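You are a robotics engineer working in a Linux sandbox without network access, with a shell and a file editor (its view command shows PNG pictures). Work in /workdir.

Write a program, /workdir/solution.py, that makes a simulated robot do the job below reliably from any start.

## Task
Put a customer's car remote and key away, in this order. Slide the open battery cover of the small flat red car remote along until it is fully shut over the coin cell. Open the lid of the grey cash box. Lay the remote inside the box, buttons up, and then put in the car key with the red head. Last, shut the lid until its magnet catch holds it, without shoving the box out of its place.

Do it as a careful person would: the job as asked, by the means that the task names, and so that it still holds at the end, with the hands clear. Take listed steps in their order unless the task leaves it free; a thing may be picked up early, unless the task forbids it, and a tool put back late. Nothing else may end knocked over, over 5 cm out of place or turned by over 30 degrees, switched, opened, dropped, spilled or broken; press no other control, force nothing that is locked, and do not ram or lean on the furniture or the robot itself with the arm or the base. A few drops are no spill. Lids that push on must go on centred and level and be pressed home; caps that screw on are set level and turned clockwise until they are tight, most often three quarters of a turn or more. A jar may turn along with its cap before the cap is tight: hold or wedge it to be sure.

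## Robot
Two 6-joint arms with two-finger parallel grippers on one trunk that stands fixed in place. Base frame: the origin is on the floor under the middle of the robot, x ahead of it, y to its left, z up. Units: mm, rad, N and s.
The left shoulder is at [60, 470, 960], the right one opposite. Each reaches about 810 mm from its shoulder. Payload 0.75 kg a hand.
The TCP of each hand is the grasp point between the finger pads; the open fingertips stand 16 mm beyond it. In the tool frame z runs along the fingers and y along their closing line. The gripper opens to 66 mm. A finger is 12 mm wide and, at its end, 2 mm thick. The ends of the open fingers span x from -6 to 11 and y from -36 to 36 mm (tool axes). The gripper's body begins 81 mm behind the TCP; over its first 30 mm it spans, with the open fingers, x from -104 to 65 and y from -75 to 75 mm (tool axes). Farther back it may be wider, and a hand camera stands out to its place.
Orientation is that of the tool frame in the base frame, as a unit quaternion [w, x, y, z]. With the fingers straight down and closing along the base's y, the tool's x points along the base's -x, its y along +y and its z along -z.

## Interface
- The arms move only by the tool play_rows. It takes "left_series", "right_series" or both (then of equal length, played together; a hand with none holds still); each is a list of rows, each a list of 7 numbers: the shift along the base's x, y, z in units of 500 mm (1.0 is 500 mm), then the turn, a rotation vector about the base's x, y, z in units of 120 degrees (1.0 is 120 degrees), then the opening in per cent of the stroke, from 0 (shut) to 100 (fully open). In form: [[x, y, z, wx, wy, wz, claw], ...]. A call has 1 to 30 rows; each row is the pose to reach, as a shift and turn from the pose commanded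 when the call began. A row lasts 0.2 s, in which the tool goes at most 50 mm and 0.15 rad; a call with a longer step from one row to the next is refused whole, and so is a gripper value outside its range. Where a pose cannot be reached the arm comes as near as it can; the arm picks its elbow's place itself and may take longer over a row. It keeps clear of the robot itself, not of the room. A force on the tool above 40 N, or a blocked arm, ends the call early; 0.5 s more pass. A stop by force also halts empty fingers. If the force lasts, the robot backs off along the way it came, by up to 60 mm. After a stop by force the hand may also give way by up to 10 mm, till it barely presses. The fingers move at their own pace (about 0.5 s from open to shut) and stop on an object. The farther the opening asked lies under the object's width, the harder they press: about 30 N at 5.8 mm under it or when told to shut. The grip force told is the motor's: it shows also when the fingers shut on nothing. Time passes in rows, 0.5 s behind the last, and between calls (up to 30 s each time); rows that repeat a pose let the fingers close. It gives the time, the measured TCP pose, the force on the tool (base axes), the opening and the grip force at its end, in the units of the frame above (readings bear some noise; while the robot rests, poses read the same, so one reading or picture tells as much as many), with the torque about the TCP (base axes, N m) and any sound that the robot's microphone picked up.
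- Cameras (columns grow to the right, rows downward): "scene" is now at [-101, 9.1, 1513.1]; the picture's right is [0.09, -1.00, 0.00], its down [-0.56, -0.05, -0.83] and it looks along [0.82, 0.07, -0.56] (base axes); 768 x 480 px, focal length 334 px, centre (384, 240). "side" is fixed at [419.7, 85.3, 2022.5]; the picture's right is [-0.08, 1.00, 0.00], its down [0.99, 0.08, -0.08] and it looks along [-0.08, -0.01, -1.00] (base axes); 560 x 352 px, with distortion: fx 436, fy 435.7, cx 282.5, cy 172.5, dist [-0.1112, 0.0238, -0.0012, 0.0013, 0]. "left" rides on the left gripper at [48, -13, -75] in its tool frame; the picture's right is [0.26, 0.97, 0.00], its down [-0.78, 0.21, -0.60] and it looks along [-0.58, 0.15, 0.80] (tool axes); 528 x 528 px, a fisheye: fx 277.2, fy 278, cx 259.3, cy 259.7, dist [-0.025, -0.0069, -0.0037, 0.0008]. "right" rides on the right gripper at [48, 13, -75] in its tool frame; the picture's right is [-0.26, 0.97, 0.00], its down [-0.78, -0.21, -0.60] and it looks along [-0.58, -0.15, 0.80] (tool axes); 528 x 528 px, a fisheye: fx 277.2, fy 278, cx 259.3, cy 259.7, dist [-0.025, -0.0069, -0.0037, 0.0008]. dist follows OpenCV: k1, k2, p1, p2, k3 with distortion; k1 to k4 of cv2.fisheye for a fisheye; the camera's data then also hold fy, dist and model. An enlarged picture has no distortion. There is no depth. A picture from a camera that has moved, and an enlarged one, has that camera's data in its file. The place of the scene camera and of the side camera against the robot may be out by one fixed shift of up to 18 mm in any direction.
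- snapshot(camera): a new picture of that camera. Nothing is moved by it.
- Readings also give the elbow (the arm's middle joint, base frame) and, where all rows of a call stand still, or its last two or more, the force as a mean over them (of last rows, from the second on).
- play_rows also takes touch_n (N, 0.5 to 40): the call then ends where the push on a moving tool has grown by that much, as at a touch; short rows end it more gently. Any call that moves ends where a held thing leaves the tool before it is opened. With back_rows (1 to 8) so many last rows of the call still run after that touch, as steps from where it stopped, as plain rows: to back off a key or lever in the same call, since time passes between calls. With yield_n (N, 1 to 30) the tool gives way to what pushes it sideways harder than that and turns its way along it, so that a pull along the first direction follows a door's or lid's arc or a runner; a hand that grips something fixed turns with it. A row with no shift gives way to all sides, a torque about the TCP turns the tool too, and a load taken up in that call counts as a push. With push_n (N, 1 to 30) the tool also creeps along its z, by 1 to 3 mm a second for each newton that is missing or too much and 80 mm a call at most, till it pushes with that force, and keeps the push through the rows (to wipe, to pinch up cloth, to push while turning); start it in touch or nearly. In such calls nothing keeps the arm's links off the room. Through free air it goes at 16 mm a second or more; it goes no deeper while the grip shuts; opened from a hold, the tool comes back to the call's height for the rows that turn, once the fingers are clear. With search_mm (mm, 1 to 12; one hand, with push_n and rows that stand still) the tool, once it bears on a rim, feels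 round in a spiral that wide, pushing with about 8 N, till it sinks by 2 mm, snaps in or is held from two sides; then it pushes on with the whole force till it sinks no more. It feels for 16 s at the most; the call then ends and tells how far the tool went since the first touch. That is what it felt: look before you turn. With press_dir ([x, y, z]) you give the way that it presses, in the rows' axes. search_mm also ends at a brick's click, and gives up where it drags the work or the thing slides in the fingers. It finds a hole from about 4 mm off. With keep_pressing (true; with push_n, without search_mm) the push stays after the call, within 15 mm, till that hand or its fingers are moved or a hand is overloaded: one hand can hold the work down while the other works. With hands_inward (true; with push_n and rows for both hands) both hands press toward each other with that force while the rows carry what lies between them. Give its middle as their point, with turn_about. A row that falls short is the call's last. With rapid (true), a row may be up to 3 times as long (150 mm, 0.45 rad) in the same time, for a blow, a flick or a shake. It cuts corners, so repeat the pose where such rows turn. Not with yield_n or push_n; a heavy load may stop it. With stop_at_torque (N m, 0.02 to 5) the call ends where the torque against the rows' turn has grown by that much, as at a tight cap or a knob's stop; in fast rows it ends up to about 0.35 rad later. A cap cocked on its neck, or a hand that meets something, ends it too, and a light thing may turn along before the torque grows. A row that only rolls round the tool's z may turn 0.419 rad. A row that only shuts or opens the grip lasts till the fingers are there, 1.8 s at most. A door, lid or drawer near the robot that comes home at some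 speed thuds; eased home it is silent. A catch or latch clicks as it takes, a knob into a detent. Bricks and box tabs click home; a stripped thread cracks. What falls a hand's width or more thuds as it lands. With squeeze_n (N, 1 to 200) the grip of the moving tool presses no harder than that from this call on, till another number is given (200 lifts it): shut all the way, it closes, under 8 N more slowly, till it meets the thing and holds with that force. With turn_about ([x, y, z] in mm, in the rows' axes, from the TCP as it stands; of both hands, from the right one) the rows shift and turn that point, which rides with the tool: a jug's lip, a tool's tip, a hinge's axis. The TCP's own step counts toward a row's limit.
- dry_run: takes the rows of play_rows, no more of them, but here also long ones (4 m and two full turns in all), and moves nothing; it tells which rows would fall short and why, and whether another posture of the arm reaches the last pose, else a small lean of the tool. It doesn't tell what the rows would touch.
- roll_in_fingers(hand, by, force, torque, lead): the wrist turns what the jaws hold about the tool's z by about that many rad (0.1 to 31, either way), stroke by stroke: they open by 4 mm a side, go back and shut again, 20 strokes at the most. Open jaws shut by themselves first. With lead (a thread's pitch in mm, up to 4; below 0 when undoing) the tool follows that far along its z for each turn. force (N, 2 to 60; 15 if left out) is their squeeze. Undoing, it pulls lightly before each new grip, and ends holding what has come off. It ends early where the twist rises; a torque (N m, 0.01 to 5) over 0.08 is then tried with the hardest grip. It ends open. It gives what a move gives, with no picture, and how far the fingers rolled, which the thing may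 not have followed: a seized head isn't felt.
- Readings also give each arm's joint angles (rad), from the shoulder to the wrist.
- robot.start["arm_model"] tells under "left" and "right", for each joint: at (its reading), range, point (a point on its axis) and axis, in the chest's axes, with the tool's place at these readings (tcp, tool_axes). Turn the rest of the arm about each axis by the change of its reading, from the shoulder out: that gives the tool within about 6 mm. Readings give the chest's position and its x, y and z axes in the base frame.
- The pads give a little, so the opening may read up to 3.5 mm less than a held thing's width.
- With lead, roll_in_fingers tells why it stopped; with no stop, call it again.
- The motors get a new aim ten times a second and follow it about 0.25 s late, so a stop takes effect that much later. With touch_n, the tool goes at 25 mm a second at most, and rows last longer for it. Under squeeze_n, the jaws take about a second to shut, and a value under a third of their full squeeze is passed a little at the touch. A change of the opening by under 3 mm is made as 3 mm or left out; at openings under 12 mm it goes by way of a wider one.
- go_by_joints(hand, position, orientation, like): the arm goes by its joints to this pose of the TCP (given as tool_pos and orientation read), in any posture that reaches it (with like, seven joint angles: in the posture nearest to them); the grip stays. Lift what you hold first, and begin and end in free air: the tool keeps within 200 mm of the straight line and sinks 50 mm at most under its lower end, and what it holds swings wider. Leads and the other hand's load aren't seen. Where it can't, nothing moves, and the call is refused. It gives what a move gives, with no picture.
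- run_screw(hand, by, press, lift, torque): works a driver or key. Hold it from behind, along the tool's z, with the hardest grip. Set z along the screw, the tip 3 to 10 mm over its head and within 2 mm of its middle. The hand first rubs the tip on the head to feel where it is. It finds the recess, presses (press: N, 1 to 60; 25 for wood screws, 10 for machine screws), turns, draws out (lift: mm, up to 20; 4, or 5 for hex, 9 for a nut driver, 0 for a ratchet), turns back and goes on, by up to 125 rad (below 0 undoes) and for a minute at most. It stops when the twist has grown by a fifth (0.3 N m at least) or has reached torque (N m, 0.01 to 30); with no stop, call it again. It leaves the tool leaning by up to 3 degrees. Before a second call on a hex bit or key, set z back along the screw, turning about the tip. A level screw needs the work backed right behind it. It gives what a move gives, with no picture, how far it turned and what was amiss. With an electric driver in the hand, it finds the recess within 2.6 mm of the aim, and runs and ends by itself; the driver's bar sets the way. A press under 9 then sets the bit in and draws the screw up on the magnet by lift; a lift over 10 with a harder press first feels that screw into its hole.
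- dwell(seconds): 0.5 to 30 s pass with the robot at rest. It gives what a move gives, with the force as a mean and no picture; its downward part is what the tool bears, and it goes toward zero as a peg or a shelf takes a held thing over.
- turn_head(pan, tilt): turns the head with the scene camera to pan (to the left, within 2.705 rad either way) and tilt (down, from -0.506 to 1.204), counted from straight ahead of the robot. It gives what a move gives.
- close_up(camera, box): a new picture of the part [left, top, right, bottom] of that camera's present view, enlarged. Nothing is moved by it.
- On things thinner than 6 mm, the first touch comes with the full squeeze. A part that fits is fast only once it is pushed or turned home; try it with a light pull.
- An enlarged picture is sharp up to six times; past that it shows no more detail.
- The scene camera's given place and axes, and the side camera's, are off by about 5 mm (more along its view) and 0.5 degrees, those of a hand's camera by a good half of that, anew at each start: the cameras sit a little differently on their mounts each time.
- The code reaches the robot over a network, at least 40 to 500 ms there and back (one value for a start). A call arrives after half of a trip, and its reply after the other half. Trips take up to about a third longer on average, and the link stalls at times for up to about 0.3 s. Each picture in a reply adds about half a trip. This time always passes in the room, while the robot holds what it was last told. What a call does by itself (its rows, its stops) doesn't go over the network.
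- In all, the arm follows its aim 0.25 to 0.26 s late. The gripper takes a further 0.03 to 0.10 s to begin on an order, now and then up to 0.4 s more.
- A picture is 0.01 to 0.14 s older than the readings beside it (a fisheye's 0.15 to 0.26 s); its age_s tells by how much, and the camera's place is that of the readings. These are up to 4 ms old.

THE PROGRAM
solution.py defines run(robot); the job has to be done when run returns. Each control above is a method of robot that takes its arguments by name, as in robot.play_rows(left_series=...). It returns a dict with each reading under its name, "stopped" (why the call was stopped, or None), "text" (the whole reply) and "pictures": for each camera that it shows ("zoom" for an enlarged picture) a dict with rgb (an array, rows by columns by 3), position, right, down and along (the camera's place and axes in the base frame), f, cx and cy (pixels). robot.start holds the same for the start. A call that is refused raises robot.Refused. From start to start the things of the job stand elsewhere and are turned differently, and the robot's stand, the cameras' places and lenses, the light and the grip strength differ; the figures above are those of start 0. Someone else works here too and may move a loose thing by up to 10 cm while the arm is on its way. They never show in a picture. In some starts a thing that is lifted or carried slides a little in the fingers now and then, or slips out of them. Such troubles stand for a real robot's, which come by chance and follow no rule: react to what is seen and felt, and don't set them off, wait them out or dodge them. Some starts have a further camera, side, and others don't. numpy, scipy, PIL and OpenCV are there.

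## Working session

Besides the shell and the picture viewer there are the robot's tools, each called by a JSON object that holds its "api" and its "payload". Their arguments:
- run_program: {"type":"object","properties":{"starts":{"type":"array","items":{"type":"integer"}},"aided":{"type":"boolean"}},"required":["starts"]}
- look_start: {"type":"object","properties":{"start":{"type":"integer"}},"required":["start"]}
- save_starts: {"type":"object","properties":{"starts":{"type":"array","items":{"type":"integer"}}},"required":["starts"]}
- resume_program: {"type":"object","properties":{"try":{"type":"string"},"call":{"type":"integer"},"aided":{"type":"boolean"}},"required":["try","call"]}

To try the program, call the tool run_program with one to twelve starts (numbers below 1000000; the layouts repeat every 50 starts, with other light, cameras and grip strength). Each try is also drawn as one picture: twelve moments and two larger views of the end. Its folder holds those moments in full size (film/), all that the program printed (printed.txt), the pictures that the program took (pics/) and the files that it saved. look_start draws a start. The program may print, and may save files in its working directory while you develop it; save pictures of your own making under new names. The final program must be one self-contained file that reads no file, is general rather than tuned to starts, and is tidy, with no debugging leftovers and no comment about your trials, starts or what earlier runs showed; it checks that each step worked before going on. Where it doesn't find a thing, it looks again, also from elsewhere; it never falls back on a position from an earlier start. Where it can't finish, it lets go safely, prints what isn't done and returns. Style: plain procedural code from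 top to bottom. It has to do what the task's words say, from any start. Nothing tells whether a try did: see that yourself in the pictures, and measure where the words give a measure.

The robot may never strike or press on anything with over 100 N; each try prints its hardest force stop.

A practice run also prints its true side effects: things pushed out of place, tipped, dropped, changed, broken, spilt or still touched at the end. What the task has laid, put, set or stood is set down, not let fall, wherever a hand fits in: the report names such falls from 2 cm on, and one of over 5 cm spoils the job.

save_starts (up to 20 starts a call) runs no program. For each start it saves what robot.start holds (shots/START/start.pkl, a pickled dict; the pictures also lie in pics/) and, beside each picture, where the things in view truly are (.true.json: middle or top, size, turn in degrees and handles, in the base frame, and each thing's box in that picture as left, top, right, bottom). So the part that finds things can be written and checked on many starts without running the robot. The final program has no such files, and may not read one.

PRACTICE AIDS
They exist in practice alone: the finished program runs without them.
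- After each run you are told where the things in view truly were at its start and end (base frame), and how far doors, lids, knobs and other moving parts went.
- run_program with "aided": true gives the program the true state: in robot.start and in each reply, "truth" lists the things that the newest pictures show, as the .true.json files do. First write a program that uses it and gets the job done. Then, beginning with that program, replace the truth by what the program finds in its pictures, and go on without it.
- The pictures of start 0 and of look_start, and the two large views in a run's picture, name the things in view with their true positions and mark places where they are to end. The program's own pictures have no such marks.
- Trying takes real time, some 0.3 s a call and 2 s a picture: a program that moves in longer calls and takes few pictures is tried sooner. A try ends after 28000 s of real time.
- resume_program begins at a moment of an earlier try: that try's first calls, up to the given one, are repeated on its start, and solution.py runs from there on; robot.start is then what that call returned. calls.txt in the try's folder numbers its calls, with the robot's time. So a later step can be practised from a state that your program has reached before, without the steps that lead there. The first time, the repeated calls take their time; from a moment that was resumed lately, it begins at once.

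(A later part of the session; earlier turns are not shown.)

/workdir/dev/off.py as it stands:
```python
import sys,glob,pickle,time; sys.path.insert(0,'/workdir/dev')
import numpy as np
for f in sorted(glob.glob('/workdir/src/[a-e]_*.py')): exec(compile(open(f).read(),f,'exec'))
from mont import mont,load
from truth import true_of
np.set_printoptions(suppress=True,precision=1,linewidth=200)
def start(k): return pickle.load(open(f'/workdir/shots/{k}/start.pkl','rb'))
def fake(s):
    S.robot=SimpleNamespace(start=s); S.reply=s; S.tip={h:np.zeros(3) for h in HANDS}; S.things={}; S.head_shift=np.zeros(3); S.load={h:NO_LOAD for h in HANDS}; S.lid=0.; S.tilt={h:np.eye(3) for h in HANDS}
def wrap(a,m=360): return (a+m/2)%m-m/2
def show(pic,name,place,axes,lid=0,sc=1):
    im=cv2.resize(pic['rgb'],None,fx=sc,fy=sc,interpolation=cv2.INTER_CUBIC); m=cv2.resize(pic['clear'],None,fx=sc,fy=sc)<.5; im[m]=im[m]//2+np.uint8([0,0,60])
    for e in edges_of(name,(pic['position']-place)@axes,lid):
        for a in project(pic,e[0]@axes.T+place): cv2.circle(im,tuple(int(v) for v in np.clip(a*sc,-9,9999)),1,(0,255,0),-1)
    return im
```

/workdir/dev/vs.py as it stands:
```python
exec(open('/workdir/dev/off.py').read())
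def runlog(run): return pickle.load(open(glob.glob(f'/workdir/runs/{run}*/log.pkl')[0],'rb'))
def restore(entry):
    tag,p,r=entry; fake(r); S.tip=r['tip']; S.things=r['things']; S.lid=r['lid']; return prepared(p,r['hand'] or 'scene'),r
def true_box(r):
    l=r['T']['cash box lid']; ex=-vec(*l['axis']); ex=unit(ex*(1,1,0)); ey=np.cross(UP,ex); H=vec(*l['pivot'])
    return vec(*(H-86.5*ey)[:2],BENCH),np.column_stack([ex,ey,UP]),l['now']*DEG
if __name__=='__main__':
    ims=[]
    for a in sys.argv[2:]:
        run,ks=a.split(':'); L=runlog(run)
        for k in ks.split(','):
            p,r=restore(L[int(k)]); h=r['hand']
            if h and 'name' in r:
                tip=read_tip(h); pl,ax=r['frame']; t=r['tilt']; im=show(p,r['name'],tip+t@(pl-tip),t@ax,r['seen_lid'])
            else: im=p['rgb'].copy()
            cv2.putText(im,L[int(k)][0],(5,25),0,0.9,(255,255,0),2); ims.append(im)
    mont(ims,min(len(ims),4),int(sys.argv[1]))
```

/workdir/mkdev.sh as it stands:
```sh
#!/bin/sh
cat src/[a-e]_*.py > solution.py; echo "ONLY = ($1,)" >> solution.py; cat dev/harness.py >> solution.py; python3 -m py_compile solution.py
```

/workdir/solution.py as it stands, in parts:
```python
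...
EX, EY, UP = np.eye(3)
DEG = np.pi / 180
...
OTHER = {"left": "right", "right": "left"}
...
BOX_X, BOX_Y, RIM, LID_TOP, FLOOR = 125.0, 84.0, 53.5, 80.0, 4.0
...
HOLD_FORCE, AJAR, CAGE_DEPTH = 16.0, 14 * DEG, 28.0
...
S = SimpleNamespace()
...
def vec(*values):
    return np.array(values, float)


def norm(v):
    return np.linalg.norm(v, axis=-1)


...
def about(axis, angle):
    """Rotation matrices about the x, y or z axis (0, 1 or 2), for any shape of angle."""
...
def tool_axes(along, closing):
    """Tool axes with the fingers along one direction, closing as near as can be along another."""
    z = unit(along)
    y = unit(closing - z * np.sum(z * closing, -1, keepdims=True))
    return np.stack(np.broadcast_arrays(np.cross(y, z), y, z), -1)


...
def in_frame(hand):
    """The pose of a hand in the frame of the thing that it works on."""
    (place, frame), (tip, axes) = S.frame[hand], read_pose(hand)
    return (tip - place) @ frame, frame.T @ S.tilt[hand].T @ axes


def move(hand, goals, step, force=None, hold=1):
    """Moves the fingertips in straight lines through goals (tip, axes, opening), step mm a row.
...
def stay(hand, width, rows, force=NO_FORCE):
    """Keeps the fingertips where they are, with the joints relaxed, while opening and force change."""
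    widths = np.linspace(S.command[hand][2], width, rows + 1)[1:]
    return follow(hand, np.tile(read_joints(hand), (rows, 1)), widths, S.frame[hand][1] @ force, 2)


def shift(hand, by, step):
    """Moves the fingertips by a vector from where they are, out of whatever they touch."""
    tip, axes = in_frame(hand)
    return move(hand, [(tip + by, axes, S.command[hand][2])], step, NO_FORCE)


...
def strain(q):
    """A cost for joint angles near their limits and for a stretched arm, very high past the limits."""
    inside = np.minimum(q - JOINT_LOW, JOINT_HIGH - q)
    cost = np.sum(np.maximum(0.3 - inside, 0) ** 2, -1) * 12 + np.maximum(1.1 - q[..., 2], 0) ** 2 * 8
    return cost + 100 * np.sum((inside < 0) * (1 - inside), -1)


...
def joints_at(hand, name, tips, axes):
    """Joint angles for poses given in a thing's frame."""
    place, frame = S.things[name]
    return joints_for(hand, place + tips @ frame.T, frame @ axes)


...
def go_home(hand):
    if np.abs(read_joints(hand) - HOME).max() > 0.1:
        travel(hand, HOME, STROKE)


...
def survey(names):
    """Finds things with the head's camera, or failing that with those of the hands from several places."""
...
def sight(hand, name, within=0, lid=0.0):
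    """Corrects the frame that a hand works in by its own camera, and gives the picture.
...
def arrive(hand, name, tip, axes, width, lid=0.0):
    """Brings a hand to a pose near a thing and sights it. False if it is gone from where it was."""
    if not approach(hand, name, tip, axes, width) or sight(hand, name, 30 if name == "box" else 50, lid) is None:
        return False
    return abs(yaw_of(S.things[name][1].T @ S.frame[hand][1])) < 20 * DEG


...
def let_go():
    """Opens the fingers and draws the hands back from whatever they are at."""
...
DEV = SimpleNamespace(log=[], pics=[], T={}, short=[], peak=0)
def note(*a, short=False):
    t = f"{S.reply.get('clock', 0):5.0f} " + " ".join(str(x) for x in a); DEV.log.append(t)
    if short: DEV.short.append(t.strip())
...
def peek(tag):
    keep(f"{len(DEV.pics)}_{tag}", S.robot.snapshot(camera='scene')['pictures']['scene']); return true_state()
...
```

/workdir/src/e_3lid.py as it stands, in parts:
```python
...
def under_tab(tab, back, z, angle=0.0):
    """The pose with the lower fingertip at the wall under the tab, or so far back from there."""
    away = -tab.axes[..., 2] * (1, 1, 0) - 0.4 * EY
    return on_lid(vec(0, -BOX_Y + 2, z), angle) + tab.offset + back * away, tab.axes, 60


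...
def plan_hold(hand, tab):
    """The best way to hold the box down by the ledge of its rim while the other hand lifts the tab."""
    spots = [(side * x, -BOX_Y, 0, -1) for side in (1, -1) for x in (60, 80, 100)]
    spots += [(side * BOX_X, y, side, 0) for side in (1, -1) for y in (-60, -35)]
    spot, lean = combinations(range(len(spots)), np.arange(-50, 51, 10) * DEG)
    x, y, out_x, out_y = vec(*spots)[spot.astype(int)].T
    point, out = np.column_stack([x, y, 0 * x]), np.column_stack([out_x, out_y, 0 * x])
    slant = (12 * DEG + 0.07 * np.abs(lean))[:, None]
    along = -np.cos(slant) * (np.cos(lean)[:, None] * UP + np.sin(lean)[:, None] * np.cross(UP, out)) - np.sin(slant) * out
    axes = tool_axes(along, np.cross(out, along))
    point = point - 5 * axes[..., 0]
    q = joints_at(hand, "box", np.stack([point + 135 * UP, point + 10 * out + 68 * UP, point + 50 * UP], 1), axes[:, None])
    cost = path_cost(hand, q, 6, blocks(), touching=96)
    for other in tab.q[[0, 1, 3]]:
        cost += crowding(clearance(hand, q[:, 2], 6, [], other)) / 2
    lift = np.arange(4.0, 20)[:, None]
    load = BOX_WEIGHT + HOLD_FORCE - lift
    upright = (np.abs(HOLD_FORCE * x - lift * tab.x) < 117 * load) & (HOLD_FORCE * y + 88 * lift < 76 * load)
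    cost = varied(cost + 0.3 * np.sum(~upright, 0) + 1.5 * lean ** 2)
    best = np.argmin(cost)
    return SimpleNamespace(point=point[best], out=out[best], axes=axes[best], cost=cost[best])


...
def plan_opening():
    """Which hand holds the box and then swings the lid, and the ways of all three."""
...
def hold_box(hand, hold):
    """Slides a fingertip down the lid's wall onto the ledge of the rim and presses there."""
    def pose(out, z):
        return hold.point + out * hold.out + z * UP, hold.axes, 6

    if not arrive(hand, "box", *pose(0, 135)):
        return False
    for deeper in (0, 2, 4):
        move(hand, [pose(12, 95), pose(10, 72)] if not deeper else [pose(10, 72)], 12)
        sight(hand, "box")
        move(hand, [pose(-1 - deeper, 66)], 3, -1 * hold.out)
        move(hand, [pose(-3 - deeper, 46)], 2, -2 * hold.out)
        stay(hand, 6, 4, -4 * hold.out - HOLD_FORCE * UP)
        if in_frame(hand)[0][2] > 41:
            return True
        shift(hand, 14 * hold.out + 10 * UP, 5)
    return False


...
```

```bash
cd /workdir; python3 - <<'E'
p='src/e_3lid.py'; s=open(p).read()
s=s.replace("""    spots = [(side * x, -BOX_Y, 0, -1) for side in (1, -1) for x in (60, 80, 100)]
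    spots += [(side""","""    spots = [(side""")
s=s.replace("cost + 0.3 * np.sum(~upright, 0) + 1.5 * lean ** 2","cost + 0.3 * np.sum(~upright, 0) + 10 * lean ** 2")
s=s.replace("""        stay(hand, 6, 4, -4 * hold.out - HOLD_FORCE * UP)
        if in_frame(hand)[0][2] > 41:""","""        tip = in_frame(hand)[0]
        move(hand, [(tip - 2 * hold.out, hold.axes, 6)], 0.4, -7 * hold.out - HOLD_FORCE * UP)
        if in_frame(hand)[0][2] > max(38, tip[2] - 10):""")
open(p,'w').write(s)
E
cat > dev/x3.py <<'E'

def x3():
    survey(("box", "remote", "key"))
    _, hand, hold, tab, way = plan_opening(); B = OTHER[hand]
    note('lean', round(np.arcsin(hold.axes[:, 2] @ np.cross(UP, hold.out)) / DEG), short=True)
    if not hold_box(hand, hold): return True
    a = in_frame(hand)[0]
    if not arrive(B, "box", *under_tab(tab, 32, 100)): return True
    move(B, [under_tab(tab, 22, 46)], 12); sight(B, "box")
    move(B, [under_tab(tab, 12, 44), under_tab(tab, 0, 44)], 4, 2 * EY)
    o = []
    for z in range(52, 140, 7):
        move(B, [under_tab(tab, 0, z)], 200, EY + 2 * UP); peek('lift')
        l = DEV.T['cash box lid']; h = (in_frame(B)[0] - tab.offset)[2]
        o.append(f"{h:.0f}/{-S.reply[B + '_contact_force'][2]:.0f}N/{l['now']:.1f}/{l['centre'][2] - 956:.0f}/{(in_frame(hand)[0] - a)[2]:.0f}")
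        if l['now'] > 3 or h > 80: break
    note(*o, short=True)
    shift(B, -10 * UP, 3); let_go()
    return True
STEPS = [('x', x3)]
E
sh mkdev.sh 0; cat dev/x3.py >> solution.py
```

```text
(no output)
```

{"api": "run_program", "payload": {"starts": [7,4,26,36,43], "aided": true}}

```text
start 7: the program ran to its end; ended at 84 s after 45 calls; force stops 0; side effects: none; picture: runs/031_start7/film.png
truly, at the start (base frame, mm): red car remote battery cover middle [393.0, -150.0, 894.0], slid to 24.0 (shut 0.0, open 24.0); cash box lid middle [441.0, 34.0, 956.0], turned to -0.0 degrees (shut 0.0, open 105.0); red car remote middle [392.0, -149.0, 886.0], turned 70.0 degrees; car key middle [623.0, 297.0, 883.0], turned -78.0 degrees; blister pack middle [500.0, 519.0, 884.0], turned -87.0 degrees; blister pack middle [501.0, 429.0, 884.0], turned -88.0 degrees; blister pack middle [501.0, 609.0, 884.0], turned -91.0 degrees; access card middle [547.0, -372.0, 883.0], turned -91.0 degrees; battery pack middle [570.0, -620.0, 906.0], turned -82.0 degrees; red car remote lock button middle [411.0, -166.0, 896.0], slid to -0.0 (shut 0.0, open 2.0); card tray middle [580.0, -320.0, 886.0], turned -90.0 degrees; access card middle [547.0, -268.0, 883.0], turned -91.0 degrees; access card middle [613.0, -372.0, 883.0], turned -89.0 degrees; coin cell middle [371.0, -142.0, 890.0], turned 70.0 degrees; red car remote unlock button middle [418.0, -148.0, 896.0], slid to -0.0 (shut 0.0, open 2.0); battery pack middle [560.0, -730.0, 906.0], turned -95.0 degrees
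truly, at the end (base frame, mm): red car remote battery cover middle [393.0, -150.0, 894.0], slid to 24.0 (shut 0.0, open 24.0); cash box lid middle [449.0, 50.0, 956.0], turned to -0.0 degrees (shut 0.0, open 105.0); red car remote middle [392.0, -149.0, 886.0], turned 70.0 degrees; car key middle [623.0, 297.0, 883.0], turned -78.0 degrees; blister pack middle [500.0, 519.0, 884.0], turned -87.0 degrees; blister pack middle [501.0, 429.0, 884.0], turned -88.0 degrees; blister pack middle [501.0, 609.0, 884.0], turned -91.0 degrees; access card middle [547.0, -372.0, 883.0], turned -91.0 degrees; battery pack middle [570.0, -620.0, 906.0], turned -82.0 degrees; red car remote lock button middle [411.0, -166.0, 896.0], slid to -0.0 (shut 0.0, open 2.0); card tray middle [580.0, -320.0, 886.0], turned -90.0 degrees; access card middle [547.0, -268.0, 883.0], turned -91.0 degrees; access card middle [613.0, -372.0, 883.0], turned -89.0 degrees; coin cell middle [371.0, -142.0, 890.0], turned 70.0 degrees; red car remote unlock button middle [418.0, -148.0, 896.0], slid to -0.0 (shut 0.0, open 2.0); battery pack middle [560.0, -730.0, 906.0], turned -95.0 degrees
truly, parts that move: red car remote battery cover slides from 0 (shut) to 24 (open) mm: 24 at the start, 24 to 24 on the way, 24 at the end; cash box lid turns from 0 (shut) to 105 (open) degrees: -0 at the start, -0 to 7.1 on the way, -0 at the end; red car remote lock button slides from 0 (shut) to 2 (open) mm: -0 at the start, -0 to -0 on the way, -0 at the end; red car remote unlock button slides from 0 (shut) to 2 (open) mm: -0 at the start, -0 to -0 on the way, -0 at the end; electronics bench cards drawer slides from 0 (shut) to 330 (open) mm: 0 at the start, 0 to 0 on the way, 0 at the end; label printer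 print button slides from 0 (shut) to 2 (open) mm: -0 at the start, -0 to -0 on the way, -0 at the end
19 lean 0; 36 hold_box r True lid -0.0 piv [531.0, 27.0, 935.0]; 58 50/10N/-0.0/0/0 56/14N/0.1/1/0 56/16N/0.2/1/0 76/10N/7.1/11/0; 62 HEARD click

start 4: the program ran to its end; ended at 90 s after 45 calls; force stops 0; side effects: none; picture: runs/031_start4/film.png
truly, at the start (base frame, mm): red car remote battery cover middle [399.0, -168.0, 894.0], slid to 24.0 (shut 0.0, open 24.0); cash box lid middle [412.0, 14.0, 956.0], turned to -0.0 degrees (shut 0.0, open 105.0); red car remote middle [398.0, -169.0, 886.0], turned 153.0 degrees; cash box top [413.0, 16.0, 884.0], turned -20.0 degrees; car key middle [501.0, 225.0, 883.0], turned 71.0 degrees; blister pack middle [450.0, 469.0, 884.0], turned -87.0 degrees; blister pack middle [451.0, 559.0, 884.0], turned -91.0 degrees; blister pack middle [451.0, 379.0, 884.0], turned -88.0 degrees; access card middle [497.0, -422.0, 883.0], turned -91.0 degrees; access card middle [497.0, -318.0, 883.0], turned -91.0 degrees; card tray middle [530.0, -370.0, 886.0], turned -90.0 degrees; access card middle [563.0, -422.0, 883.0], turned -89.0 degrees; battery pack middle [520.0, -670.0, 906.0], turned -82.0 degrees; coin cell middle [388.0, -189.0, 890.0], turned 153.0 degrees; access card middle [563.0, -318.0, 883.0], turned -90.0 degrees; red car remote lock button middle [418.0, -152.0, 896.0], slid to -0.0 (shut 0.0, open 2.0)
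truly, at the end (base frame, mm): red car remote battery cover middle [399.0, -168.0, 894.0], slid to 24.0 (shut 0.0, open 24.0); cash box lid middle [429.0, 13.0, 956.0], turned to -0.0 degrees (shut 0.0, open 105.0); red car remote middle [398.0, -169.0, 886.0], turned 153.0 degrees; cash box top [430.0, 15.0, 884.0], turned -19.0 degrees; car key middle [501.0, 225.0, 883.0], turned 71.0 degrees; blister pack middle [450.0, 469.0, 884.0], turned -87.0 degrees; blister pack middle [451.0, 559.0, 884.0], turned -91.0 degrees; blister pack middle [451.0, 379.0, 884.0], turned -88.0 degrees; access card middle [497.0, -422.0, 883.0], turned -91.0 degrees; access card middle [497.0, -318.0, 883.0], turned -91.0 degrees; card tray middle [530.0, -370.0, 886.0], turned -90.0 degrees; access card middle [563.0, -422.0, 883.0], turned -89.0 degrees; coin cell middle [388.0, -189.0, 890.0], turned 153.0 degrees; battery pack middle [520.0, -670.0, 906.0], turned -82.0 degrees; access card middle [563.0, -318.0, 883.0], turned -90.0 degrees; red car remote lock button middle [418.0, -152.0, 896.0], slid to -0.0 (shut 0.0, open 2.0)
truly, parts that move: red car remote battery cover slides from 0 (shut) to 24 (open) mm: 24 at the start, 24 to 24 on the way, 24 at the end; cash box lid turns from 0 (shut) to 105 (open) degrees: -0 at the start, -0 to 5.6 on the way, -0 at the end; red car remote lock button slides from 0 (shut) to 2 (open) mm: -0 at the start, -0 to -0 on the way, -0 at the end; red car remote unlock button slides from 0 (shut) to 2 (open) mm: -0 at the start, -0 to -0 on the way, -0 at the end; electronics bench cards drawer slides from 0 (shut) to 330 (open) mm: 0 at the start, 0 to 0 on the way, 0 at the end; label printer print button slides from 0 (shut)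 to 2 (open) mm: -0 at the start, -0 to -0 on the way, -0 at the end
20 lean 0; 42 hold_box l True lid -0.0 piv [452.0, 93.0, 935.0]; 62 52/11N/-0.0/0/0 56/16N/0.1/1/0 58/21N/0.3/1/0 74/14N/5.6/9/0; 62 HEARD click

start 26: the program ran to its end; ended at 95 s after 45 calls; force stops 0; side effects: none; picture: runs/031_start26/film.png
truly, at the start (base frame, mm): red car remote battery cover middle [382.0, -150.0, 894.0], slid to 24.0 (shut 0.0, open 24.0); cash box lid middle [426.0, 28.0, 956.0], turned to -0.0 degrees (shut 0.0, open 105.0); red car remote middle [380.0, -150.0, 886.0], turned 90.0 degrees; car key middle [426.0, 325.0, 883.0], turned -107.0 degrees; blister pack middle [451.0, 429.0, 884.0], turned -88.0 degrees; blister pack middle [450.0, 519.0, 884.0], turned -87.0 degrees; blister pack middle [451.0, 609.0, 884.0], turned -91.0 degrees; access card middle [497.0, -372.0, 883.0], turned -91.0 degrees; battery pack middle [520.0, -620.0, 906.0], turned -82.0 degrees; card tray middle [530.0, -320.0, 886.0], turned -90.0 degrees; access card middle [563.0, -372.0, 883.0], turned -89.0 degrees; access card middle [497.0, -268.0, 883.0], turned -91.0 degrees; red car remote lock button middle [404.0, -159.0, 896.0], slid to -0.0 (shut 0.0, open 2.0); coin cell middle [358.0, -150.0, 890.0], turned 90.0 degrees; battery pack middle [510.0, -730.0, 906.0], turned -95.0 degrees; access card middle [563.0, -268.0, 883.0], turned -90.0 degrees
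truly, at the end (base frame, mm): red car remote battery cover middle [382.0, -150.0, 894.0], slid to 24.0 (shut 0.0, open 24.0); cash box lid middle [435.0, 44.0, 956.0], turned to -0.0 degrees (shut 0.0, open 105.0); red car remote middle [380.0, -150.0, 886.0], turned 90.0 degrees; car key middle [426.0, 325.0, 883.0], turned -107.0 degrees; blister pack middle [450.0, 519.0, 884.0], turned -87.0 degrees; blister pack middle [451.0, 429.0, 884.0], turned -88.0 degrees; blister pack middle [451.0, 609.0, 884.0], turned -91.0 degrees; access card middle [497.0, -372.0, 883.0], turned -91.0 degrees; battery pack middle [520.0, -620.0, 906.0], turned -82.0 degrees; card tray middle [530.0, -320.0, 886.0], turned -90.0 degrees; access card middle [563.0, -372.0, 883.0], turned -89.0 degrees; access card middle [497.0, -268.0, 883.0], turned -91.0 degrees; red car remote lock button middle [404.0, -159.0, 896.0], slid to -0.0 (shut 0.0, open 2.0); coin cell middle [358.0, -150.0, 890.0], turned 90.0 degrees; battery pack middle [510.0, -730.0, 906.0], turned -95.0 degrees; access card middle [563.0, -268.0, 883.0], turned -90.0 degrees
truly, parts that move: red car remote battery cover slides from 0 (shut) to 24 (open) mm: 24 at the start, 24 to 24 on the way, 24 at the end; cash box lid turns from 0 (shut) to 105 (open) degrees: -0 at the start, -0 to 7.1 on the way, -0 at the end; red car remote lock button slides from 0 (shut) to 2 (open) mm: -0 at the start, -0 to -0 on the way, -0 at the end; red car remote unlock button slides from 0 (shut) to 2 (open) mm: -0 at the start, -0 to -0 on the way, -0 at the end; label printer print button slides from 0 (shut) to 2 (open) mm: -0 at the start, -0 to -0 on the way, -0 at the end; electronics bench cards drawer slides from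 0 (shut) to 330 (open) mm: 0 at the start, 0 to 0 on the way, 0 at the end
21 lean 0; 42 hold_box r True lid -0.0 piv [516.0, 16.0, 935.0]; 66 55/10N/0.0/0/-0 56/16N/0.1/1/-0 57/21N/0.2/1/-0 77/10N/7.1/11/-0; 70 HEARD click

start 36: the program ran to its end; ended at 86 s after 47 calls; force stops 0; side effects: none; picture: runs/031_start36/film.png
truly, at the start (base frame, mm): red car remote battery cover middle [338.0, -207.0, 894.0], slid to 24.0 (shut 0.0, open 24.0); cash box lid middle [402.0, 48.0, 956.0], turned to -0.0 degrees (shut 0.0, open 105.0); red car remote middle [337.0, -207.0, 886.0], turned 109.0 degrees; car key middle [405.0, 252.0, 883.0], turned -171.0 degrees; blister pack middle [450.0, 469.0, 884.0], turned -87.0 degrees; blister pack middle [451.0, 559.0, 884.0], turned -91.0 degrees; blister pack middle [451.0, 379.0, 884.0], turned -88.0 degrees; access card middle [497.0, -422.0, 883.0], turned -91.0 degrees; access card middle [497.0, -318.0, 883.0], turned -91.0 degrees; coin cell middle [316.0, -214.0, 890.0], turned 109.0 degrees; card tray middle [530.0, -370.0, 886.0], turned -90.0 degrees; red car remote lock button middle [363.0, -208.0, 896.0], slid to -0.0 (shut 0.0, open 2.0); access card middle [563.0, -422.0, 883.0], turned -89.0 degrees; red car remote unlock button middle [357.0, -190.0, 896.0], slid to -0.0 (shut 0.0, open 2.0); battery pack middle [520.0, -670.0, 906.0], turned -82.0 degrees; access card middle [563.0, -318.0, 883.0], turned -90.0 degrees
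truly, at the end (base frame, mm): red car remote battery cover middle [338.0, -207.0, 894.0], slid to 24.0 (shut 0.0, open 24.0); cash box lid middle [412.0, 48.0, 956.0], turned to -0.0 degrees (shut 0.0, open 105.0); red car remote middle [337.0, -207.0, 886.0], turned 109.0 degrees; car key middle [405.0, 252.0, 883.0], turned -171.0 degrees; blister pack middle [450.0, 469.0, 884.0], turned -87.0 degrees; blister pack middle [451.0, 379.0, 884.0], turned -88.0 degrees; blister pack middle [451.0, 559.0, 884.0], turned -91.0 degrees; access card middle [497.0, -422.0, 883.0], turned -91.0 degrees; access card middle [497.0, -318.0, 883.0], turned -91.0 degrees; card tray middle [530.0, -370.0, 886.0], turned -90.0 degrees; coin cell middle [316.0, -214.0, 890.0], turned 109.0 degrees; red car remote lock button middle [363.0, -208.0, 896.0], slid to -0.0 (shut 0.0, open 2.0); access card middle [563.0, -422.0, 883.0], turned -89.0 degrees; red car remote unlock button middle [357.0, -190.0, 896.0], slid to -0.0 (shut 0.0, open 2.0); battery pack middle [520.0, -670.0, 906.0], turned -82.0 degrees; access card middle [563.0, -318.0, 883.0], turned -90.0 degrees
truly, parts that move: red car remote battery cover slides from 0 (shut) to 24 (open) mm: 24 at the start, 24 to 24 on the way, 24 at the end; cash box lid turns from 0 (shut) to 105 (open) degrees: -0 at the start, -0 to -0 on the way, -0 at the end; red car remote lock button slides from 0 (shut) to 2 (open) mm: -0 at the start, -0 to -0 on the way, -0 at the end; red car remote unlock button slides from 0 (shut) to 2 (open) mm: -0 at the start, -0 to -0 on the way, -0 at the end; label printer print button slides from 0 (shut) to 2 (open) mm: -0 at the start, -0 to -0 on the way, -0 at the end; electronics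 bench cards drawer slides from 0 (shut) to 330 (open) mm: 0 at the start, 0 to 0 on the way, 0 at the end
19 lean -10; 40 hold_box r True lid -0.0 piv [434.0, -34.0, 935.0]; 58 50/14N/-0.0/0/0 62/11N/-0.0/0/0 71/14N/-0.0/0/0 76/10N/-0.0/0/0 87/12N/-0.0/0/0

start 43: the program ran to its end; ended at 104 s after 53 calls; force stops 0; side effects: none; picture: runs/031_start43/film.png
truly, at the start (base frame, mm): red car remote battery cover middle [454.0, -207.0, 894.0], slid to 24.0 (shut 0.0, open 24.0); cash box lid middle [429.0, -8.0, 956.0], turned to -0.0 degrees (shut 0.0, open 105.0); red car remote middle [453.0, -207.0, 886.0], turned 92.0 degrees; car key middle [524.0, 225.0, 883.0], turned -133.0 degrees; blister pack middle [450.0, 469.0, 884.0], turned -87.0 degrees; blister pack middle [451.0, 559.0, 884.0], turned -91.0 degrees; blister pack middle [451.0, 379.0, 884.0], turned -88.0 degrees; access card middle [497.0, -422.0, 883.0], turned -91.0 degrees; access card middle [497.0, -318.0, 883.0], turned -91.0 degrees; card tray middle [530.0, -370.0, 886.0], turned -90.0 degrees; access card middle [563.0, -422.0, 883.0], turned -89.0 degrees; battery pack middle [520.0, -670.0, 906.0], turned -82.0 degrees; coin cell middle [431.0, -208.0, 890.0], turned 92.0 degrees; red car remote lock button middle [477.0, -216.0, 896.0], slid to -0.0 (shut 0.0, open 2.0); access card middle [563.0, -318.0, 883.0], turned -90.0 degrees; red car remote unlock button middle [477.0, -197.0, 896.0], slid to -0.0 (shut 0.0, open 2.0)
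truly, at the end (base frame, mm): red car remote battery cover middle [454.0, -207.0, 894.0], slid to 24.0 (shut 0.0, open 24.0); cash box lid middle [446.0, -22.0, 956.0], turned to -0.0 degrees (shut 0.0, open 105.0); red car remote middle [453.0, -207.0, 886.0], turned 92.0 degrees; cash box top [447.0, -21.0, 884.0], turned -44.0 degrees; car key middle [524.0, 225.0, 883.0], turned -133.0 degrees; blister pack middle [450.0, 469.0, 884.0], turned -87.0 degrees; blister pack middle [451.0, 559.0, 884.0], turned -91.0 degrees; blister pack middle [451.0, 379.0, 884.0], turned -88.0 degrees; access card middle [497.0, -422.0, 883.0], turned -91.0 degrees; access card middle [497.0, -318.0, 883.0], turned -91.0 degrees; card tray middle [530.0, -370.0, 886.0], turned -90.0 degrees; access card middle [563.0, -422.0, 883.0], turned -89.0 degrees; battery pack middle [520.0, -670.0, 906.0], turned -82.0 degrees; coin cell middle [431.0, -208.0, 890.0], turned 92.0 degrees; red car remote lock button middle [477.0, -216.0, 896.0], slid to -0.0 (shut 0.0, open 2.0); access card middle [563.0, -318.0, 883.0], turned -90.0 degrees
truly, parts that move: red car remote battery cover slides from 0 (shut) to 24 (open) mm: 24 at the start, 24 to 24 on the way, 24 at the end; cash box lid turns from 0 (shut) to 105 (open) degrees: -0 at the start, -0 to -0 on the way, -0 at the end; red car remote lock button slides from 0 (shut) to 2 (open) mm: -0 at the start, -0 to -0 on the way, -0 at the end; red car remote unlock button slides from 0 (shut) to 2 (open) mm: -0 at the start, -0 to -0 on the way, -0 at the end; electronics bench cards drawer slides from 0 (shut) to 330 (open) mm: 0 at the start, 0 to 0 on the way, 0 at the end; label printer print button slides from 0 (shut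) to 2 (open) mm: -0 at the start, -0 to -0 on the way, -0 at the end
20 lean -10; 55 hold_box l True lid -0.0 piv [504.0, 42.0, 935.0]; 74 51/12N/-0.0/0/-0 67/11N/-0.0/0/-0 74/11N/-0.0/0/-0 81/10N/-0.0/0/-0
```

```bash
cd /workdir; for k in 7 36 43; do echo "== $k"; grep -vE "survey|travel" runs/031_start$k/log.txt | cut -c1-135 | sed -n 3,22p; done; python3 dev/vs.py 330 031_start36:7,8,9,10 031_start43:7,8,9,10
```

```text
== 7
   19 plan 0.9 right hold [129.9 -60.   -1. ] [-2.1 -0.  -9.8] tab 23.0 [ 0.   9.8 -2.1] way [  1.   1. 140.] [0. 5. 0. 0.]
   19 lean 0
   27 sight#4 box ok q0.72 d [-0.6  3.3  0.5] tilt [-0.1 -2.   0. ] tip [126.4 -63.  127.7]
   30  move r at [139.8 -58.8  67.4] w6.0 g0 F[-2  2  6] e [-0.   1.2 -3.5]
   30 sight#5 box ok q0.71 d [-1.7  2.1  0.5] tilt [-0.1 -2.   0. ] tip [138.4 -58.2  67.4]
   32  move r at [127.5 -58.1  62.1] w6.0 g0 F[18 -8 -3] e [-1.4  1.9 -2.9]
   34  move r at [123.5 -57.2  48.8] w5.8 g0 F[-7  5 18] e [-3.4  2.8  3.8]
   36  move r at [118.6 -56.1  48.6] w5.9 g0 F[ 23 -10  20] e [-2.9  1.1 -0.1]
   36 hold_box r True lid -0.0 piv [531.0, 27.0, 935.0]
   48 sight#7 box ok q0.94 d [22.5 41.5 -2.2] tilt [-0.9  1.4  0. ] tip [  60.3 -144.9  120. ]
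   50  move l at [  21.  -106.3   68.1] w60.0 g0 F[5 0 4] e [-2.  -0.2 -7.2]
   50 sight#8 box ok q0.82 d [24.6 38.  -0.3] tilt [-1.1  0.5  0. ] tip [  16.1 -109.1   66.2]
   54  move l at [ 23.1 -75.4  73.6] w60.0 g0 F[-15 -11   3] e [0.1 0.4 0.3]
   54  move l at [ 23.  -75.8  79.7] w60.5 g2 F[  5  -1 -10] e [ 0.  -0.  -1.7]
   56  move l at [ 23.2 -75.9  85.2] w61.0 g4 F[ -4  -4 -14] e [ 0.2 -0.1 -3.1]
   57  move l at [ 23.1 -75.6  85.5] w61.1 g4 F[ 20   6 -16] e [ 0.1  0.1 -9.9]
   58  move l at [ 22.6 -75.3 105.5] w60.4 g1 F[ -4  -2 -10] e [-0.4  0.5  3.2]
   58 50/10N/-0.0/0/0 56/14N/0.1/1/0 56/16N/0.2/1/0 76/10N/7.1/11/0
   60  move l at [ 22.3 -75.8  91.4] w60.4 g1 F[1 1 3] e [-0.3 -0.5 -4.1]
   62  stay l at [ 21.5 -76.2  90.2] w65.0 g2 F[ 1  0 -3]
== 36
   19 plan 1.7 right hold [129.9 -35.2  -1.1] [-2.2 -1.7 -9.6] tab 23.0 [ 0.   9.8 -2.1] way [  1.   1. 140.] [0. 5. 0. 0.]
   19 lean -10
   31 sight#4 box ok q0.69 d [ 2.8 15.9  3.6] tilt [ 0.5 -1.   0. ] tip [134.2 -31.9 122.2]
   33  move r at [143.9 -35.9  65.7] w5.9 g0 F[-1 -1  6] e [ 4.1 -0.7 -5.2]
   33 sight#5 box ok q0.57 d [ 3.1 16.9  4. ] tilt [ 0.7 -1.1  0. ] tip [144.7 -34.5  65.3]
   36  move r at [129.6 -38.2  63.4] w5.9 g0 F[9 7 1] e [ 0.8 -3.  -1.5]
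   38  move r at [125.7 -40.4  50.4] w5.6 g0 F[ 2 -2 11] e [-1.1 -5.2  5.5]
   40  move r at [124.7 -41.   49.6] w5.2 g0 F[21 13 21] e [ 0.9 -0.6 -0.8]
   40 hold_box r True lid -0.0 piv [434.0, -34.0, 935.0]
   49 sight#7 box ok q0.78 d [ 1.3 11.3  2.2] tilt [-2.4  4.9  0. ] tip [  27.6 -109.3  121.3]
   50  move l at [  23.2 -107.6   75.7] w59.8 g0 F[-2  2  8] e [ 0.2 -1.5  0.4]
   50 sight#8 box ok q0.89 d [ 2.   9.2 -1.1] tilt [-2.7  4.9  0. ] tip [  23.  -109.8   79. ]
   53  move l at [ 20.  -75.5  73. ] w59.8 g0 F[  5 -16   5] e [-3.   0.3 -0.3]
   54  move l at [ 20.  -75.6  79.7] w60.5 g2 F[-10   6 -14] e [-3.   0.1 -1.7]
   55  move l at [ 24.2 -76.1  91.6] w59.8 g0 F[ -4   3 -11] e [ 1.2 -0.4  3.3]
   56  move l at [ 23.6 -73.7 100.1] w60.2 g0 F[ -1  -3 -14] e [0.6 2.1 4.7]
   57  move l at [ 24.4 -75.2 105.6] w59.8 g0 F[ -4   8 -10] e [1.4 0.6 3.3]
   58  move l at [ 23.4 -73.3 116.7] w59.8 g0 F[ -1  -2 -12] e [0.4 2.5 7.4]
   58 50/14N/-0.0/0/0 62/11N/-0.0/0/0 71/14N/-0.0/0/0 76/10N/-0.0/0/0 87/12N/-0.0/0/0
   60  move l at [ 24.3 -72.7 107. ] w59.8 g0 F[-3  1  6] e [0.9 0.6 0.3]
== 43
   20 plan 1.9 left hold [-129.9  -59.8   -1.1] [ 2.2  1.7 -9.6] tab -23.0 [ 0.   9.8 -2.1] way [ -1.  -1. 140.] [-30.   5.   0.  20.]
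   20 lean -10
   35 sight#4 box ok q0.71 d [ 4.  7. -1.] tilt [2.4 1.6 0. ] tip [-120.3  -75.   130.3]
   37  move l at [-138.9  -59.2   68. ] w6.5 g0 F[ 2 -2  8] e [ 1.   0.6 -2.9]
   37 sight#5 box ok q0.94 d [ 0.8  5.1 -0.7] tilt [2.6 1.5 0. ] tip [-138.1  -56.3   67.7]
   39  move l at [-127.9  -61.8   60. ] w6.5 g0 F[-21   5  -3] e [ 1.  -2.  -4.9]
   42  move l at [-124.6  -62.8   45.7] w6.8 g1 F[ 8 -6 20] e [ 2.2 -3.   0.8]
   44  move l at [-123.6  -65.3   17.1] w6.5 g0 F[1 0 6] e [ -1.   -2.5 -28.7]
   46  move l at [-142.6  -68.2   17.4] w6.5 g0 F[19 -4 -3] e [-5.  -2.9 -9.7]
   47  move l at [-139.9  -59.8   63.2] w6.5 g0 F[  0   0 -10] e [-0.  -0.  -7.8]
   47 sight#6 box ok q0.93 d [ 7.  -1.8 -0. ] tilt [2.1 1.2 0. ] tip [-150.7  -56.3   62.5]
   50  move l at [-128.   -60.    61.2] w6.5 g0 F[-21   5  -3] e [-1.1 -0.2 -3.7]
   53  move l at [-124.   -62.    45.4] w6.8 g0 F[ 5 -2 13] e [ 0.9 -2.2  0.5]
   55  move l at [-119.7  -63.7   45.5] w7.2 g2 F[-23   4  21] e [ 2.3 -1.7  0.1]
   55 hold_box l True lid -0.0 piv [504.0, 42.0, 935.0]
   64 sight#8 box ok q0.64 d [  3.6 -10.7   3. ] tilt [2.8 2.3 0. ] tip [ -37.7 -115.3  120.2]
   66  move r at [ -24.  -106.5   75.2] w60.0 g0 F[-3  2  7] e [-1.  -0.4 -0.2]
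   66 sight#9 box ok q0.78 d [ 8.4 -5.1  0.7] tilt [3.5 1.4 0. ] tip [ -24.1 -113.6   77.6]
   69  move r at [-21.9 -76.6  74.5] w60.0 g0 F[  2 -11   4] e [ 1.1 -0.8  1.2]
   70  move r at [-22.  -75.7  80.8] w61.2 g2 F[  2  -4 -12] e [ 1.   0.  -0.6]
```

View /workdir/v/m.png

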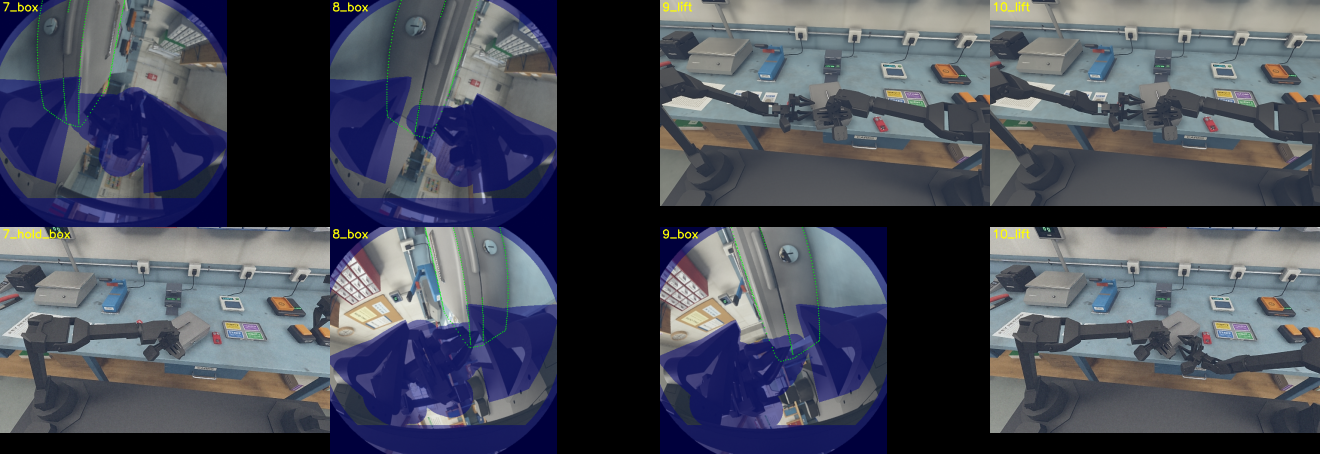

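```bash
cd /workdir; cat > dev/x2.py <<'E'

def trial(hand, side, kind, a1, a2, w):
    survey(("box",)); p0 = vec(*DEV.T['cash box lid']['centre'])
    out = vec(side, 0, 0); spot = vec(125 * side, -50, 0)
    if kind == 'thin':
        along = -np.cos(a1 * DEG) * about(2, a2 * DEG) @ out - np.sin(a1 * DEG) * UP
        options = []
        for flip in (1, -1):
            axes = tool_axes(along, flip * UP)
            point = spot - flip * w / 2 * axes[:, 1] + np.clip(40 * axes[:, 0] @ out, -5, 5) * axes[:, 0]
            options.append((strain(joints_at(hand, 'box', point + 100 * UP, axes)), point, axes))
        c, point, axes = min(options, key=lambda o: o[0])
    else:
        slant, lean = a1 * DEG, a2 * DEG
        along = -np.cos(slant) * (np.cos(lean) * UP - np.sin(lean) * EY) - np.sin(slant) * out
        axes = tool_axes(along, np.cross(out, along)); point = spot - 5 * axes[:, 0] + np.sin(lean) * (w / 2 + 1.7) * UP
        c = strain(joints_at(hand, 'box', point + 100 * UP, axes))
    def pose(o, z, w=w): return point + o * out + z * UP, axes, w
    if c > 20 or not arrive(hand, "box", *pose(10, 130, 66)): note('skip', c, short=True); go_home(hand); return
    move(hand, [pose(13, 95), pose(12, 70)], 12); sight(hand, "box")
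    move(hand, [pose(-3, 67)], 3, -1 * out)
    move(hand, [pose(-4, 50)], 2, -2 * out); a = in_frame(hand)[0]; z = (a - point)[2]; o = []
    for load in range(3, 25, 3):
        move(hand, [pose(-4, z)], 30, -2.5 * out - load * UP); b = in_frame(hand)[0]
        if b[2] < a[2] - 7: break
        o = [load, round(S.reply[hand + '_contact_force'][2])]
    peek('held'); p1 = vec(*DEV.T['cash box lid']['centre'])
    note(hand[0], kind, a1, a2, w, f"z{z:.0f}", o, 'cr', round(norm(p1 - p0)), short=True)
    stay(hand, w, 3); shift(hand, 25 * out + 15 * UP, 8); shift(hand, 50 * UP, 20)
def x1():
    for t in (('x', 12, 0, 0), ('x', 14, 15, 0), ('x', 16, 30, 0), ('x', 22, 0, 0), ('x', 24, 30, 0), ('x', 34, 15, 0), ('x', 14, 15, 8), ('thin', 45, 0, 24)):
        trial('left', -1, *t); trial('right', 1, *t)
    return True
STEPS = [('x', x1)]
E
sh mkdev.sh 0; cat dev/x2.py >> solution.py
```

```text
(no output)
```

{"api": "run_program", "payload": {"starts": [33], "aided": true}}

```text
start 33: the program ran to its end; ended at 489 s after 284 calls; force stops 1, the hardest at 43 N; side effects: none; picture: runs/032_start33/film.png
truly, at the start (base frame, mm): red car remote battery cover middle [389.0, -132.0, 894.0], slid to 24.0 (shut 0.0, open 24.0); cash box lid middle [470.0, 70.0, 956.0], turned to -0.0 degrees (shut 0.0, open 105.0); red car remote middle [388.0, -133.0, 886.0], turned 130.0 degrees; car key middle [545.0, 301.0, 883.0], turned -124.0 degrees; blister pack middle [450.0, 519.0, 884.0], turned -87.0 degrees; blister pack middle [451.0, 429.0, 884.0], turned -88.0 degrees; blister pack middle [451.0, 609.0, 884.0], turned -91.0 degrees; access card middle [497.0, -372.0, 883.0], turned -91.0 degrees; battery pack middle [520.0,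 -620.0, 906.0], turned -82.0 degrees; card tray middle [530.0, -320.0, 886.0], turned -90.0 degrees; access card middle [563.0, -372.0, 883.0], turned -89.0 degrees; access card middle [497.0, -268.0, 883.0], turned -91.0 degrees; battery pack middle [510.0, -730.0, 906.0], turned -95.0 degrees; coin cell middle [371.0, -147.0, 890.0], turned 130.0 degrees; access card middle [563.0, -268.0, 883.0], turned -90.0 degrees; red car remote lock button middle [413.0, -125.0, 896.0], slid to -0.0 (shut 0.0, open 2.0)
truly, at the end (base frame, mm): red car remote battery cover middle [390.0, -133.0, 894.0], slid to 24.0 (shut 0.0, open 24.0); cash box lid middle [467.0, 55.0, 956.0], turned to -0.0 degrees (shut 0.0, open 105.0); red car remote middle [388.0, -134.0, 886.0], turned 129.0 degrees; car key middle [545.0, 301.0, 883.0], turned -124.0 degrees; blister pack middle [450.0, 519.0, 884.0], turned -87.0 degrees; blister pack middle [451.0, 429.0, 884.0], turned -88.0 degrees; blister pack middle [451.0, 609.0, 884.0], turned -91.0 degrees; access card middle [497.0, -372.0, 883.0], turned -91.0 degrees; battery pack middle [520.0, -620.0, 906.0], turned -82.0 degrees; card tray middle [530.0, -320.0, 886.0], turned -90.0 degrees; access card middle [563.0, -372.0, 883.0], turned -89.0 degrees; access card middle [497.0, -268.0, 883.0], turned -91.0 degrees; battery pack middle [510.0, -730.0, 906.0], turned -95.0 degrees; coin cell middle [371.0, -148.0, 890.0], turned 129.0 degrees; access card middle [563.0, -268.0, 883.0], turned -90.0 degrees; red car remote lock button middle [413.0, -126.0, 896.0], slid to -0.0 (shut 0.0, open 2.0)
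truly, parts that move: red car remote battery cover slides from 0 (shut) to 24 (open) mm: 24 at the start, 24 to 24 on the way, 24 at the end; cash box lid turns from 0 (shut) to 105 (open) degrees: -0 at the start, -0 to -0 on the way, -0 at the end; red car remote lock button slides from 0 (shut) to 2 (open) mm: -0 at the start, -0 to -0 on the way, -0 at the end; red car remote unlock button slides from 0 (shut) to 2 (open) mm: -0 at the start, -0 to -0 on the way, -0 at the end; label printer print button slides from 0 (shut) to 2 (open) mm: -0 at the start, -0 to -0 on the way, -0 at the end; electronics bench cards drawer slides from 0 (shut) to 330 (open) mm: 0 at the start, 0 to 0 on the way, 0 at the end; label printer lid turns from 0 (shut) to 100 (open) degrees: -0 at the start, -0 to -0 on the way, -0 at the end
43 STOP stopped in row 2 (left hand): the force on the tool passed its limit at 43 N (the readings; 45 l x 12 0 0 z57 [24, 5] cr 4; 74 r x 12 0 0 z54 [9, -3] cr 4; 104 l x 14 15 0 z53 [9, 0] cr 6; 134 r x 14 15 0 z51 [12, 5] cr 4; 164 l x 16 30 0 z50 [9, 2] cr 9; 193 r x 16 30 0 z53 [6, -2] cr 4; 223 l x 22 0 0 z56 [12, 5] cr 7; 251 r x 22 0 0 z52 [6, 4] cr 3; 278 l x 24 30 0 z50 [6, -5] cr 4; 308 r x 24 30 0 z51 [9, 3] cr 2; 336 l x 34 15 0 z53 [6, 2] cr 4; 365 r x 34 15 0 z52 [9, 3] cr 3; 394 l x 14 15 8 z54 [9, 15] cr 6; 427 r x 14 15 8 z51 [18, 16] cr 4; 454 l thin 45 0 24 z50 [6, 13] cr 2; 480 r thin 45 0 24 z51 [6, 0] cr 3
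```

```bash
cd /workdir; grep -E "move| [lr] (x|thin) " runs/032*/log.txt | cut -c1-100 | awk '/ [lr] (x|thin) /{print; skip=2; n=0; next} skip>0{skip--; next} {n++; if(n>1) print}' | sed 's/move [lr] at//' | head -62
```

```text
   32   [-130.   -46.8   62.7] w0.0 g24 F[ -8 -12  -3] e [-3.1  3.2 -3.3]
   35   [-127.3  -46.7   55.5] w0.0 g23 F[-3  9 21] e [-1.4  3.3  6.6]
   36   [-127.2  -47.4   55.6] w0.0 g24 F[-7 -9  5] e [-1.3  2.6  0.1]
   37   [-126.8  -50.8   55.7] w0.0 g23 F[ 5 18 10] e [-0.9 -0.8  0.1]
   38   [-126.7  -50.7   55.6] w0.0 g24 F[ -7 -14  14] e [-0.8 -0.7  0.1]
   40   [-126.7  -50.7   55.5] w0.0 g24 F[ 2 10 25] e [-0.8 -0.7 -0. ]
   41   [-126.7  -50.7   55.5] w0.0 g23 F[ -7 -14  22] e [-0.8 -0.7 -0. ]
   42   [-126.7  -50.6   55.5] w0.0 g24 F[ -8 -16  25] e [-0.8 -0.6 -0. ]
   43   [-126.7  -50.6   55.4] w0.0 g24 F[-4 -5 37] e [-0.8 -0.6 -0.1]
   45   [-126.5  -50.4   55.7] w0.0 g24 F[3 8 5] e [-0.6 -0.4  0.1]
   45 l x 12 0 0 z57 [24, 5] cr 4
   67   [128.2 -50.5  61.2] w0.0 g24 F[ 19 -16  -5] e [ 1.3 -0.5 -4.8]
   69   [125.2 -48.9  53. ] w0.0 g23 F[-4  5  8] e [-0.7  1.1  4. ]
   70   [125.5 -52.   52.7] w0.0 g24 F[-4  3  2] e [-0.4 -2.  -0.3]
   72   [125.7 -52.3  49.8] w0.0 g23 F[-1  0  3] e [-0.2 -2.3 -3.1]
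   73   [129.  -52.2  47.7] w0.0 g23 F[ 14 -10  -3] e [ 3.1 -2.2 -5.3]
   74   [128.6 -53.6  40.4] w0.0 g24 F[ 3 -2  4] e [  2.7  -3.6 -12.6]
   74 r x 12 0 0 z54 [9, -3] cr 4
   96   [-125.7  -49.2   67. ] w0.0 g25 F[-10 -13  -3] e [1.2 0.5 0.7]
   99   [-124.4  -48.8   52.5] w0.0 g26 F[-2  3  9] e [1.5 0.9 3.3]
  100   [-124.1  -52.1   53.1] w0.0 g25 F[-5 -9 -4] e [ 1.7 -2.4  0.6]
  101   [-125.4  -53.6   50. ] w0.0 g25 F[3 9 2] e [ 0.5 -3.9 -2.6]
  102   [-124.3  -54.1   46. ] w0.0 g26 F[-3 -9  0] e [ 1.6 -4.5 -6.5]
  104   [-125.9  -53.8   45.4] w0.0 g26 F[0 1 0] e [-0.  -4.1 -7.2]
  104 l x 14 15 0 z53 [9, 0] cr 6
  126   [126.6 -51.6  64.9] w0.0 g25 F[ 16 -11  -6] e [-0.3 -2.  -1.4]
  128   [124.8 -49.   50.7] w0.0 g25 F[0 3 7] e [-1.1  0.7  1.4]
  130   [126.4 -52.5  47.7] w0.0 g24 F[-14  11   3] e [ 0.5 -2.8 -3. ]
  131   [125.7 -52.4  48.2] w0.0 g26 F[ 4 -3 -1] e [-0.1 -2.7 -2.5]
  132   [125.7 -51.3  48.2] w0.0 g25 F[-1  1  3] e [-0.1 -1.7 -2.6]
  133   [127.7 -53.3  45.1] w0.0 g25 F[-3  3  5] e [ 1.8 -3.6 -5.7]
  134   [128.7 -53.8  37.6] w0.0 g25 F[ 2 -1  3] e [  2.8  -4.1 -13.2]
  134 r x 14 15 0 z51 [12, 5] cr 4
  157   [-128.2  -46.9   67.5] w0.0 g26 F[-7 -5  2] e [-1.4  2.4  0.9]
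  160   [-123.5  -49.4   49.9] w0.0 g26 F[-3  1  6] e [ 2.3 -0.1  0.2]
  161   [-123.3  -51.8   48.3] w0.0 g25 F[ 3  6 -5] e [ 2.5 -2.4 -1.5]
  162   [-123.3  -53.2   47.6] w0.0 g26 F[ 4 10  2] e [ 2.5 -3.8 -2.2]
  163   [-125.4  -54.3   43.7] w0.0 g26 F[-3 -4  2] e [ 0.4 -5.  -6.1]
  164   [-124.   -57.9   42. ] w0.0 g25 F[ 1 -1  1] e [ 1.8 -8.6 -7.9]
  164 l x 16 30 0 z50 [9, 2] cr 9
  187   [128.9 -48.9  64.9] w0.0 g24 F[ 15 -10  -4] e [ 2.1  0.4 -1.7]
  189   [124.9 -47.4  52.3] w0.0 g24 F[-1  2  7] e [-0.9  1.9  2.6]
  190   [126.8 -50.4  50.1] w0.0 g24 F[14 -8 -2] e [ 1.  -1.  -2.2]
  192   [126.2 -52.2  46.6] w0.0 g23 F[13 -8 -2] e [ 0.4 -2.9 -5.7]
  193   [127.4 -51.2  44.8] w0.0 g24 F[-2  0  3] e [ 1.5 -1.9 -7.5]
  193 r x 16 30 0 z53 [6, -2] cr 4
  215   [-129.2  -49.4   61.4] w0.0 g25 F[ -8 -15  -2] e [-2.6  0.6 -3.8]
  217   [-123.2  -48.1   53.9] w0.0 g25 F[-1  9 16] e [2.5 1.9 5.8]
  218   [-124.2  -51.6   52.5] w0.0 g24 F[ 2  6 -2] e [ 1.4 -1.6 -1.4]
  220   [-123.1  -54.9   51. ] w0.0 g24 F[-3 -8  0] e [ 2.6 -4.9 -2.9]
  221   [-123.5  -55.    50.5] w0.0 g25 F[-2 -3  0] e [ 2.1 -5.  -3.4]
  222   [-123.7  -55.    50. ] w0.0 g25 F[2 4 5] e [ 1.9 -5.  -3.9]
  223   [-125.7  -56.6   37.8] w0.0 g25 F[-1  1  7] e [ -0.   -6.6 -16.1]
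  223 l x 22 0 0 z56 [12, 5] cr 7
  244   [127.5 -53.   63.5] w0.0 g25 F[ 15 -14  -5] e [ 0.9 -3.  -1.6]
  247   [124.6 -49.3  49.7] w0.0 g26 F[-2  4 10] e [-1.   0.7  1.6]
  248   [125.7 -51.3  48.9] w0.0 g26 F[-1  1  3] e [ 0.  -1.3 -0.8]
  250   [125.7 -51.2  48.6] w0.0 g25 F[-5  5  4] e [ 0.  -1.2 -1.1]
  251   [126.1 -51.3  41.4] w0.0 g25 F[ 3 -3  3] e [ 0.4 -1.3 -8.3]
  251 r x 22 0 0 z52 [6, 4] cr 3
  272   [-127.9  -50.6   63.3] w0.0 g24 F[ -8 -11   0] e [-1.3 -1.7 -2.8]
  275   [-125.1  -50.    48.7] w0.0 g24 F[-3  1  8] e [ 0.5 -1.  -0.4]
```

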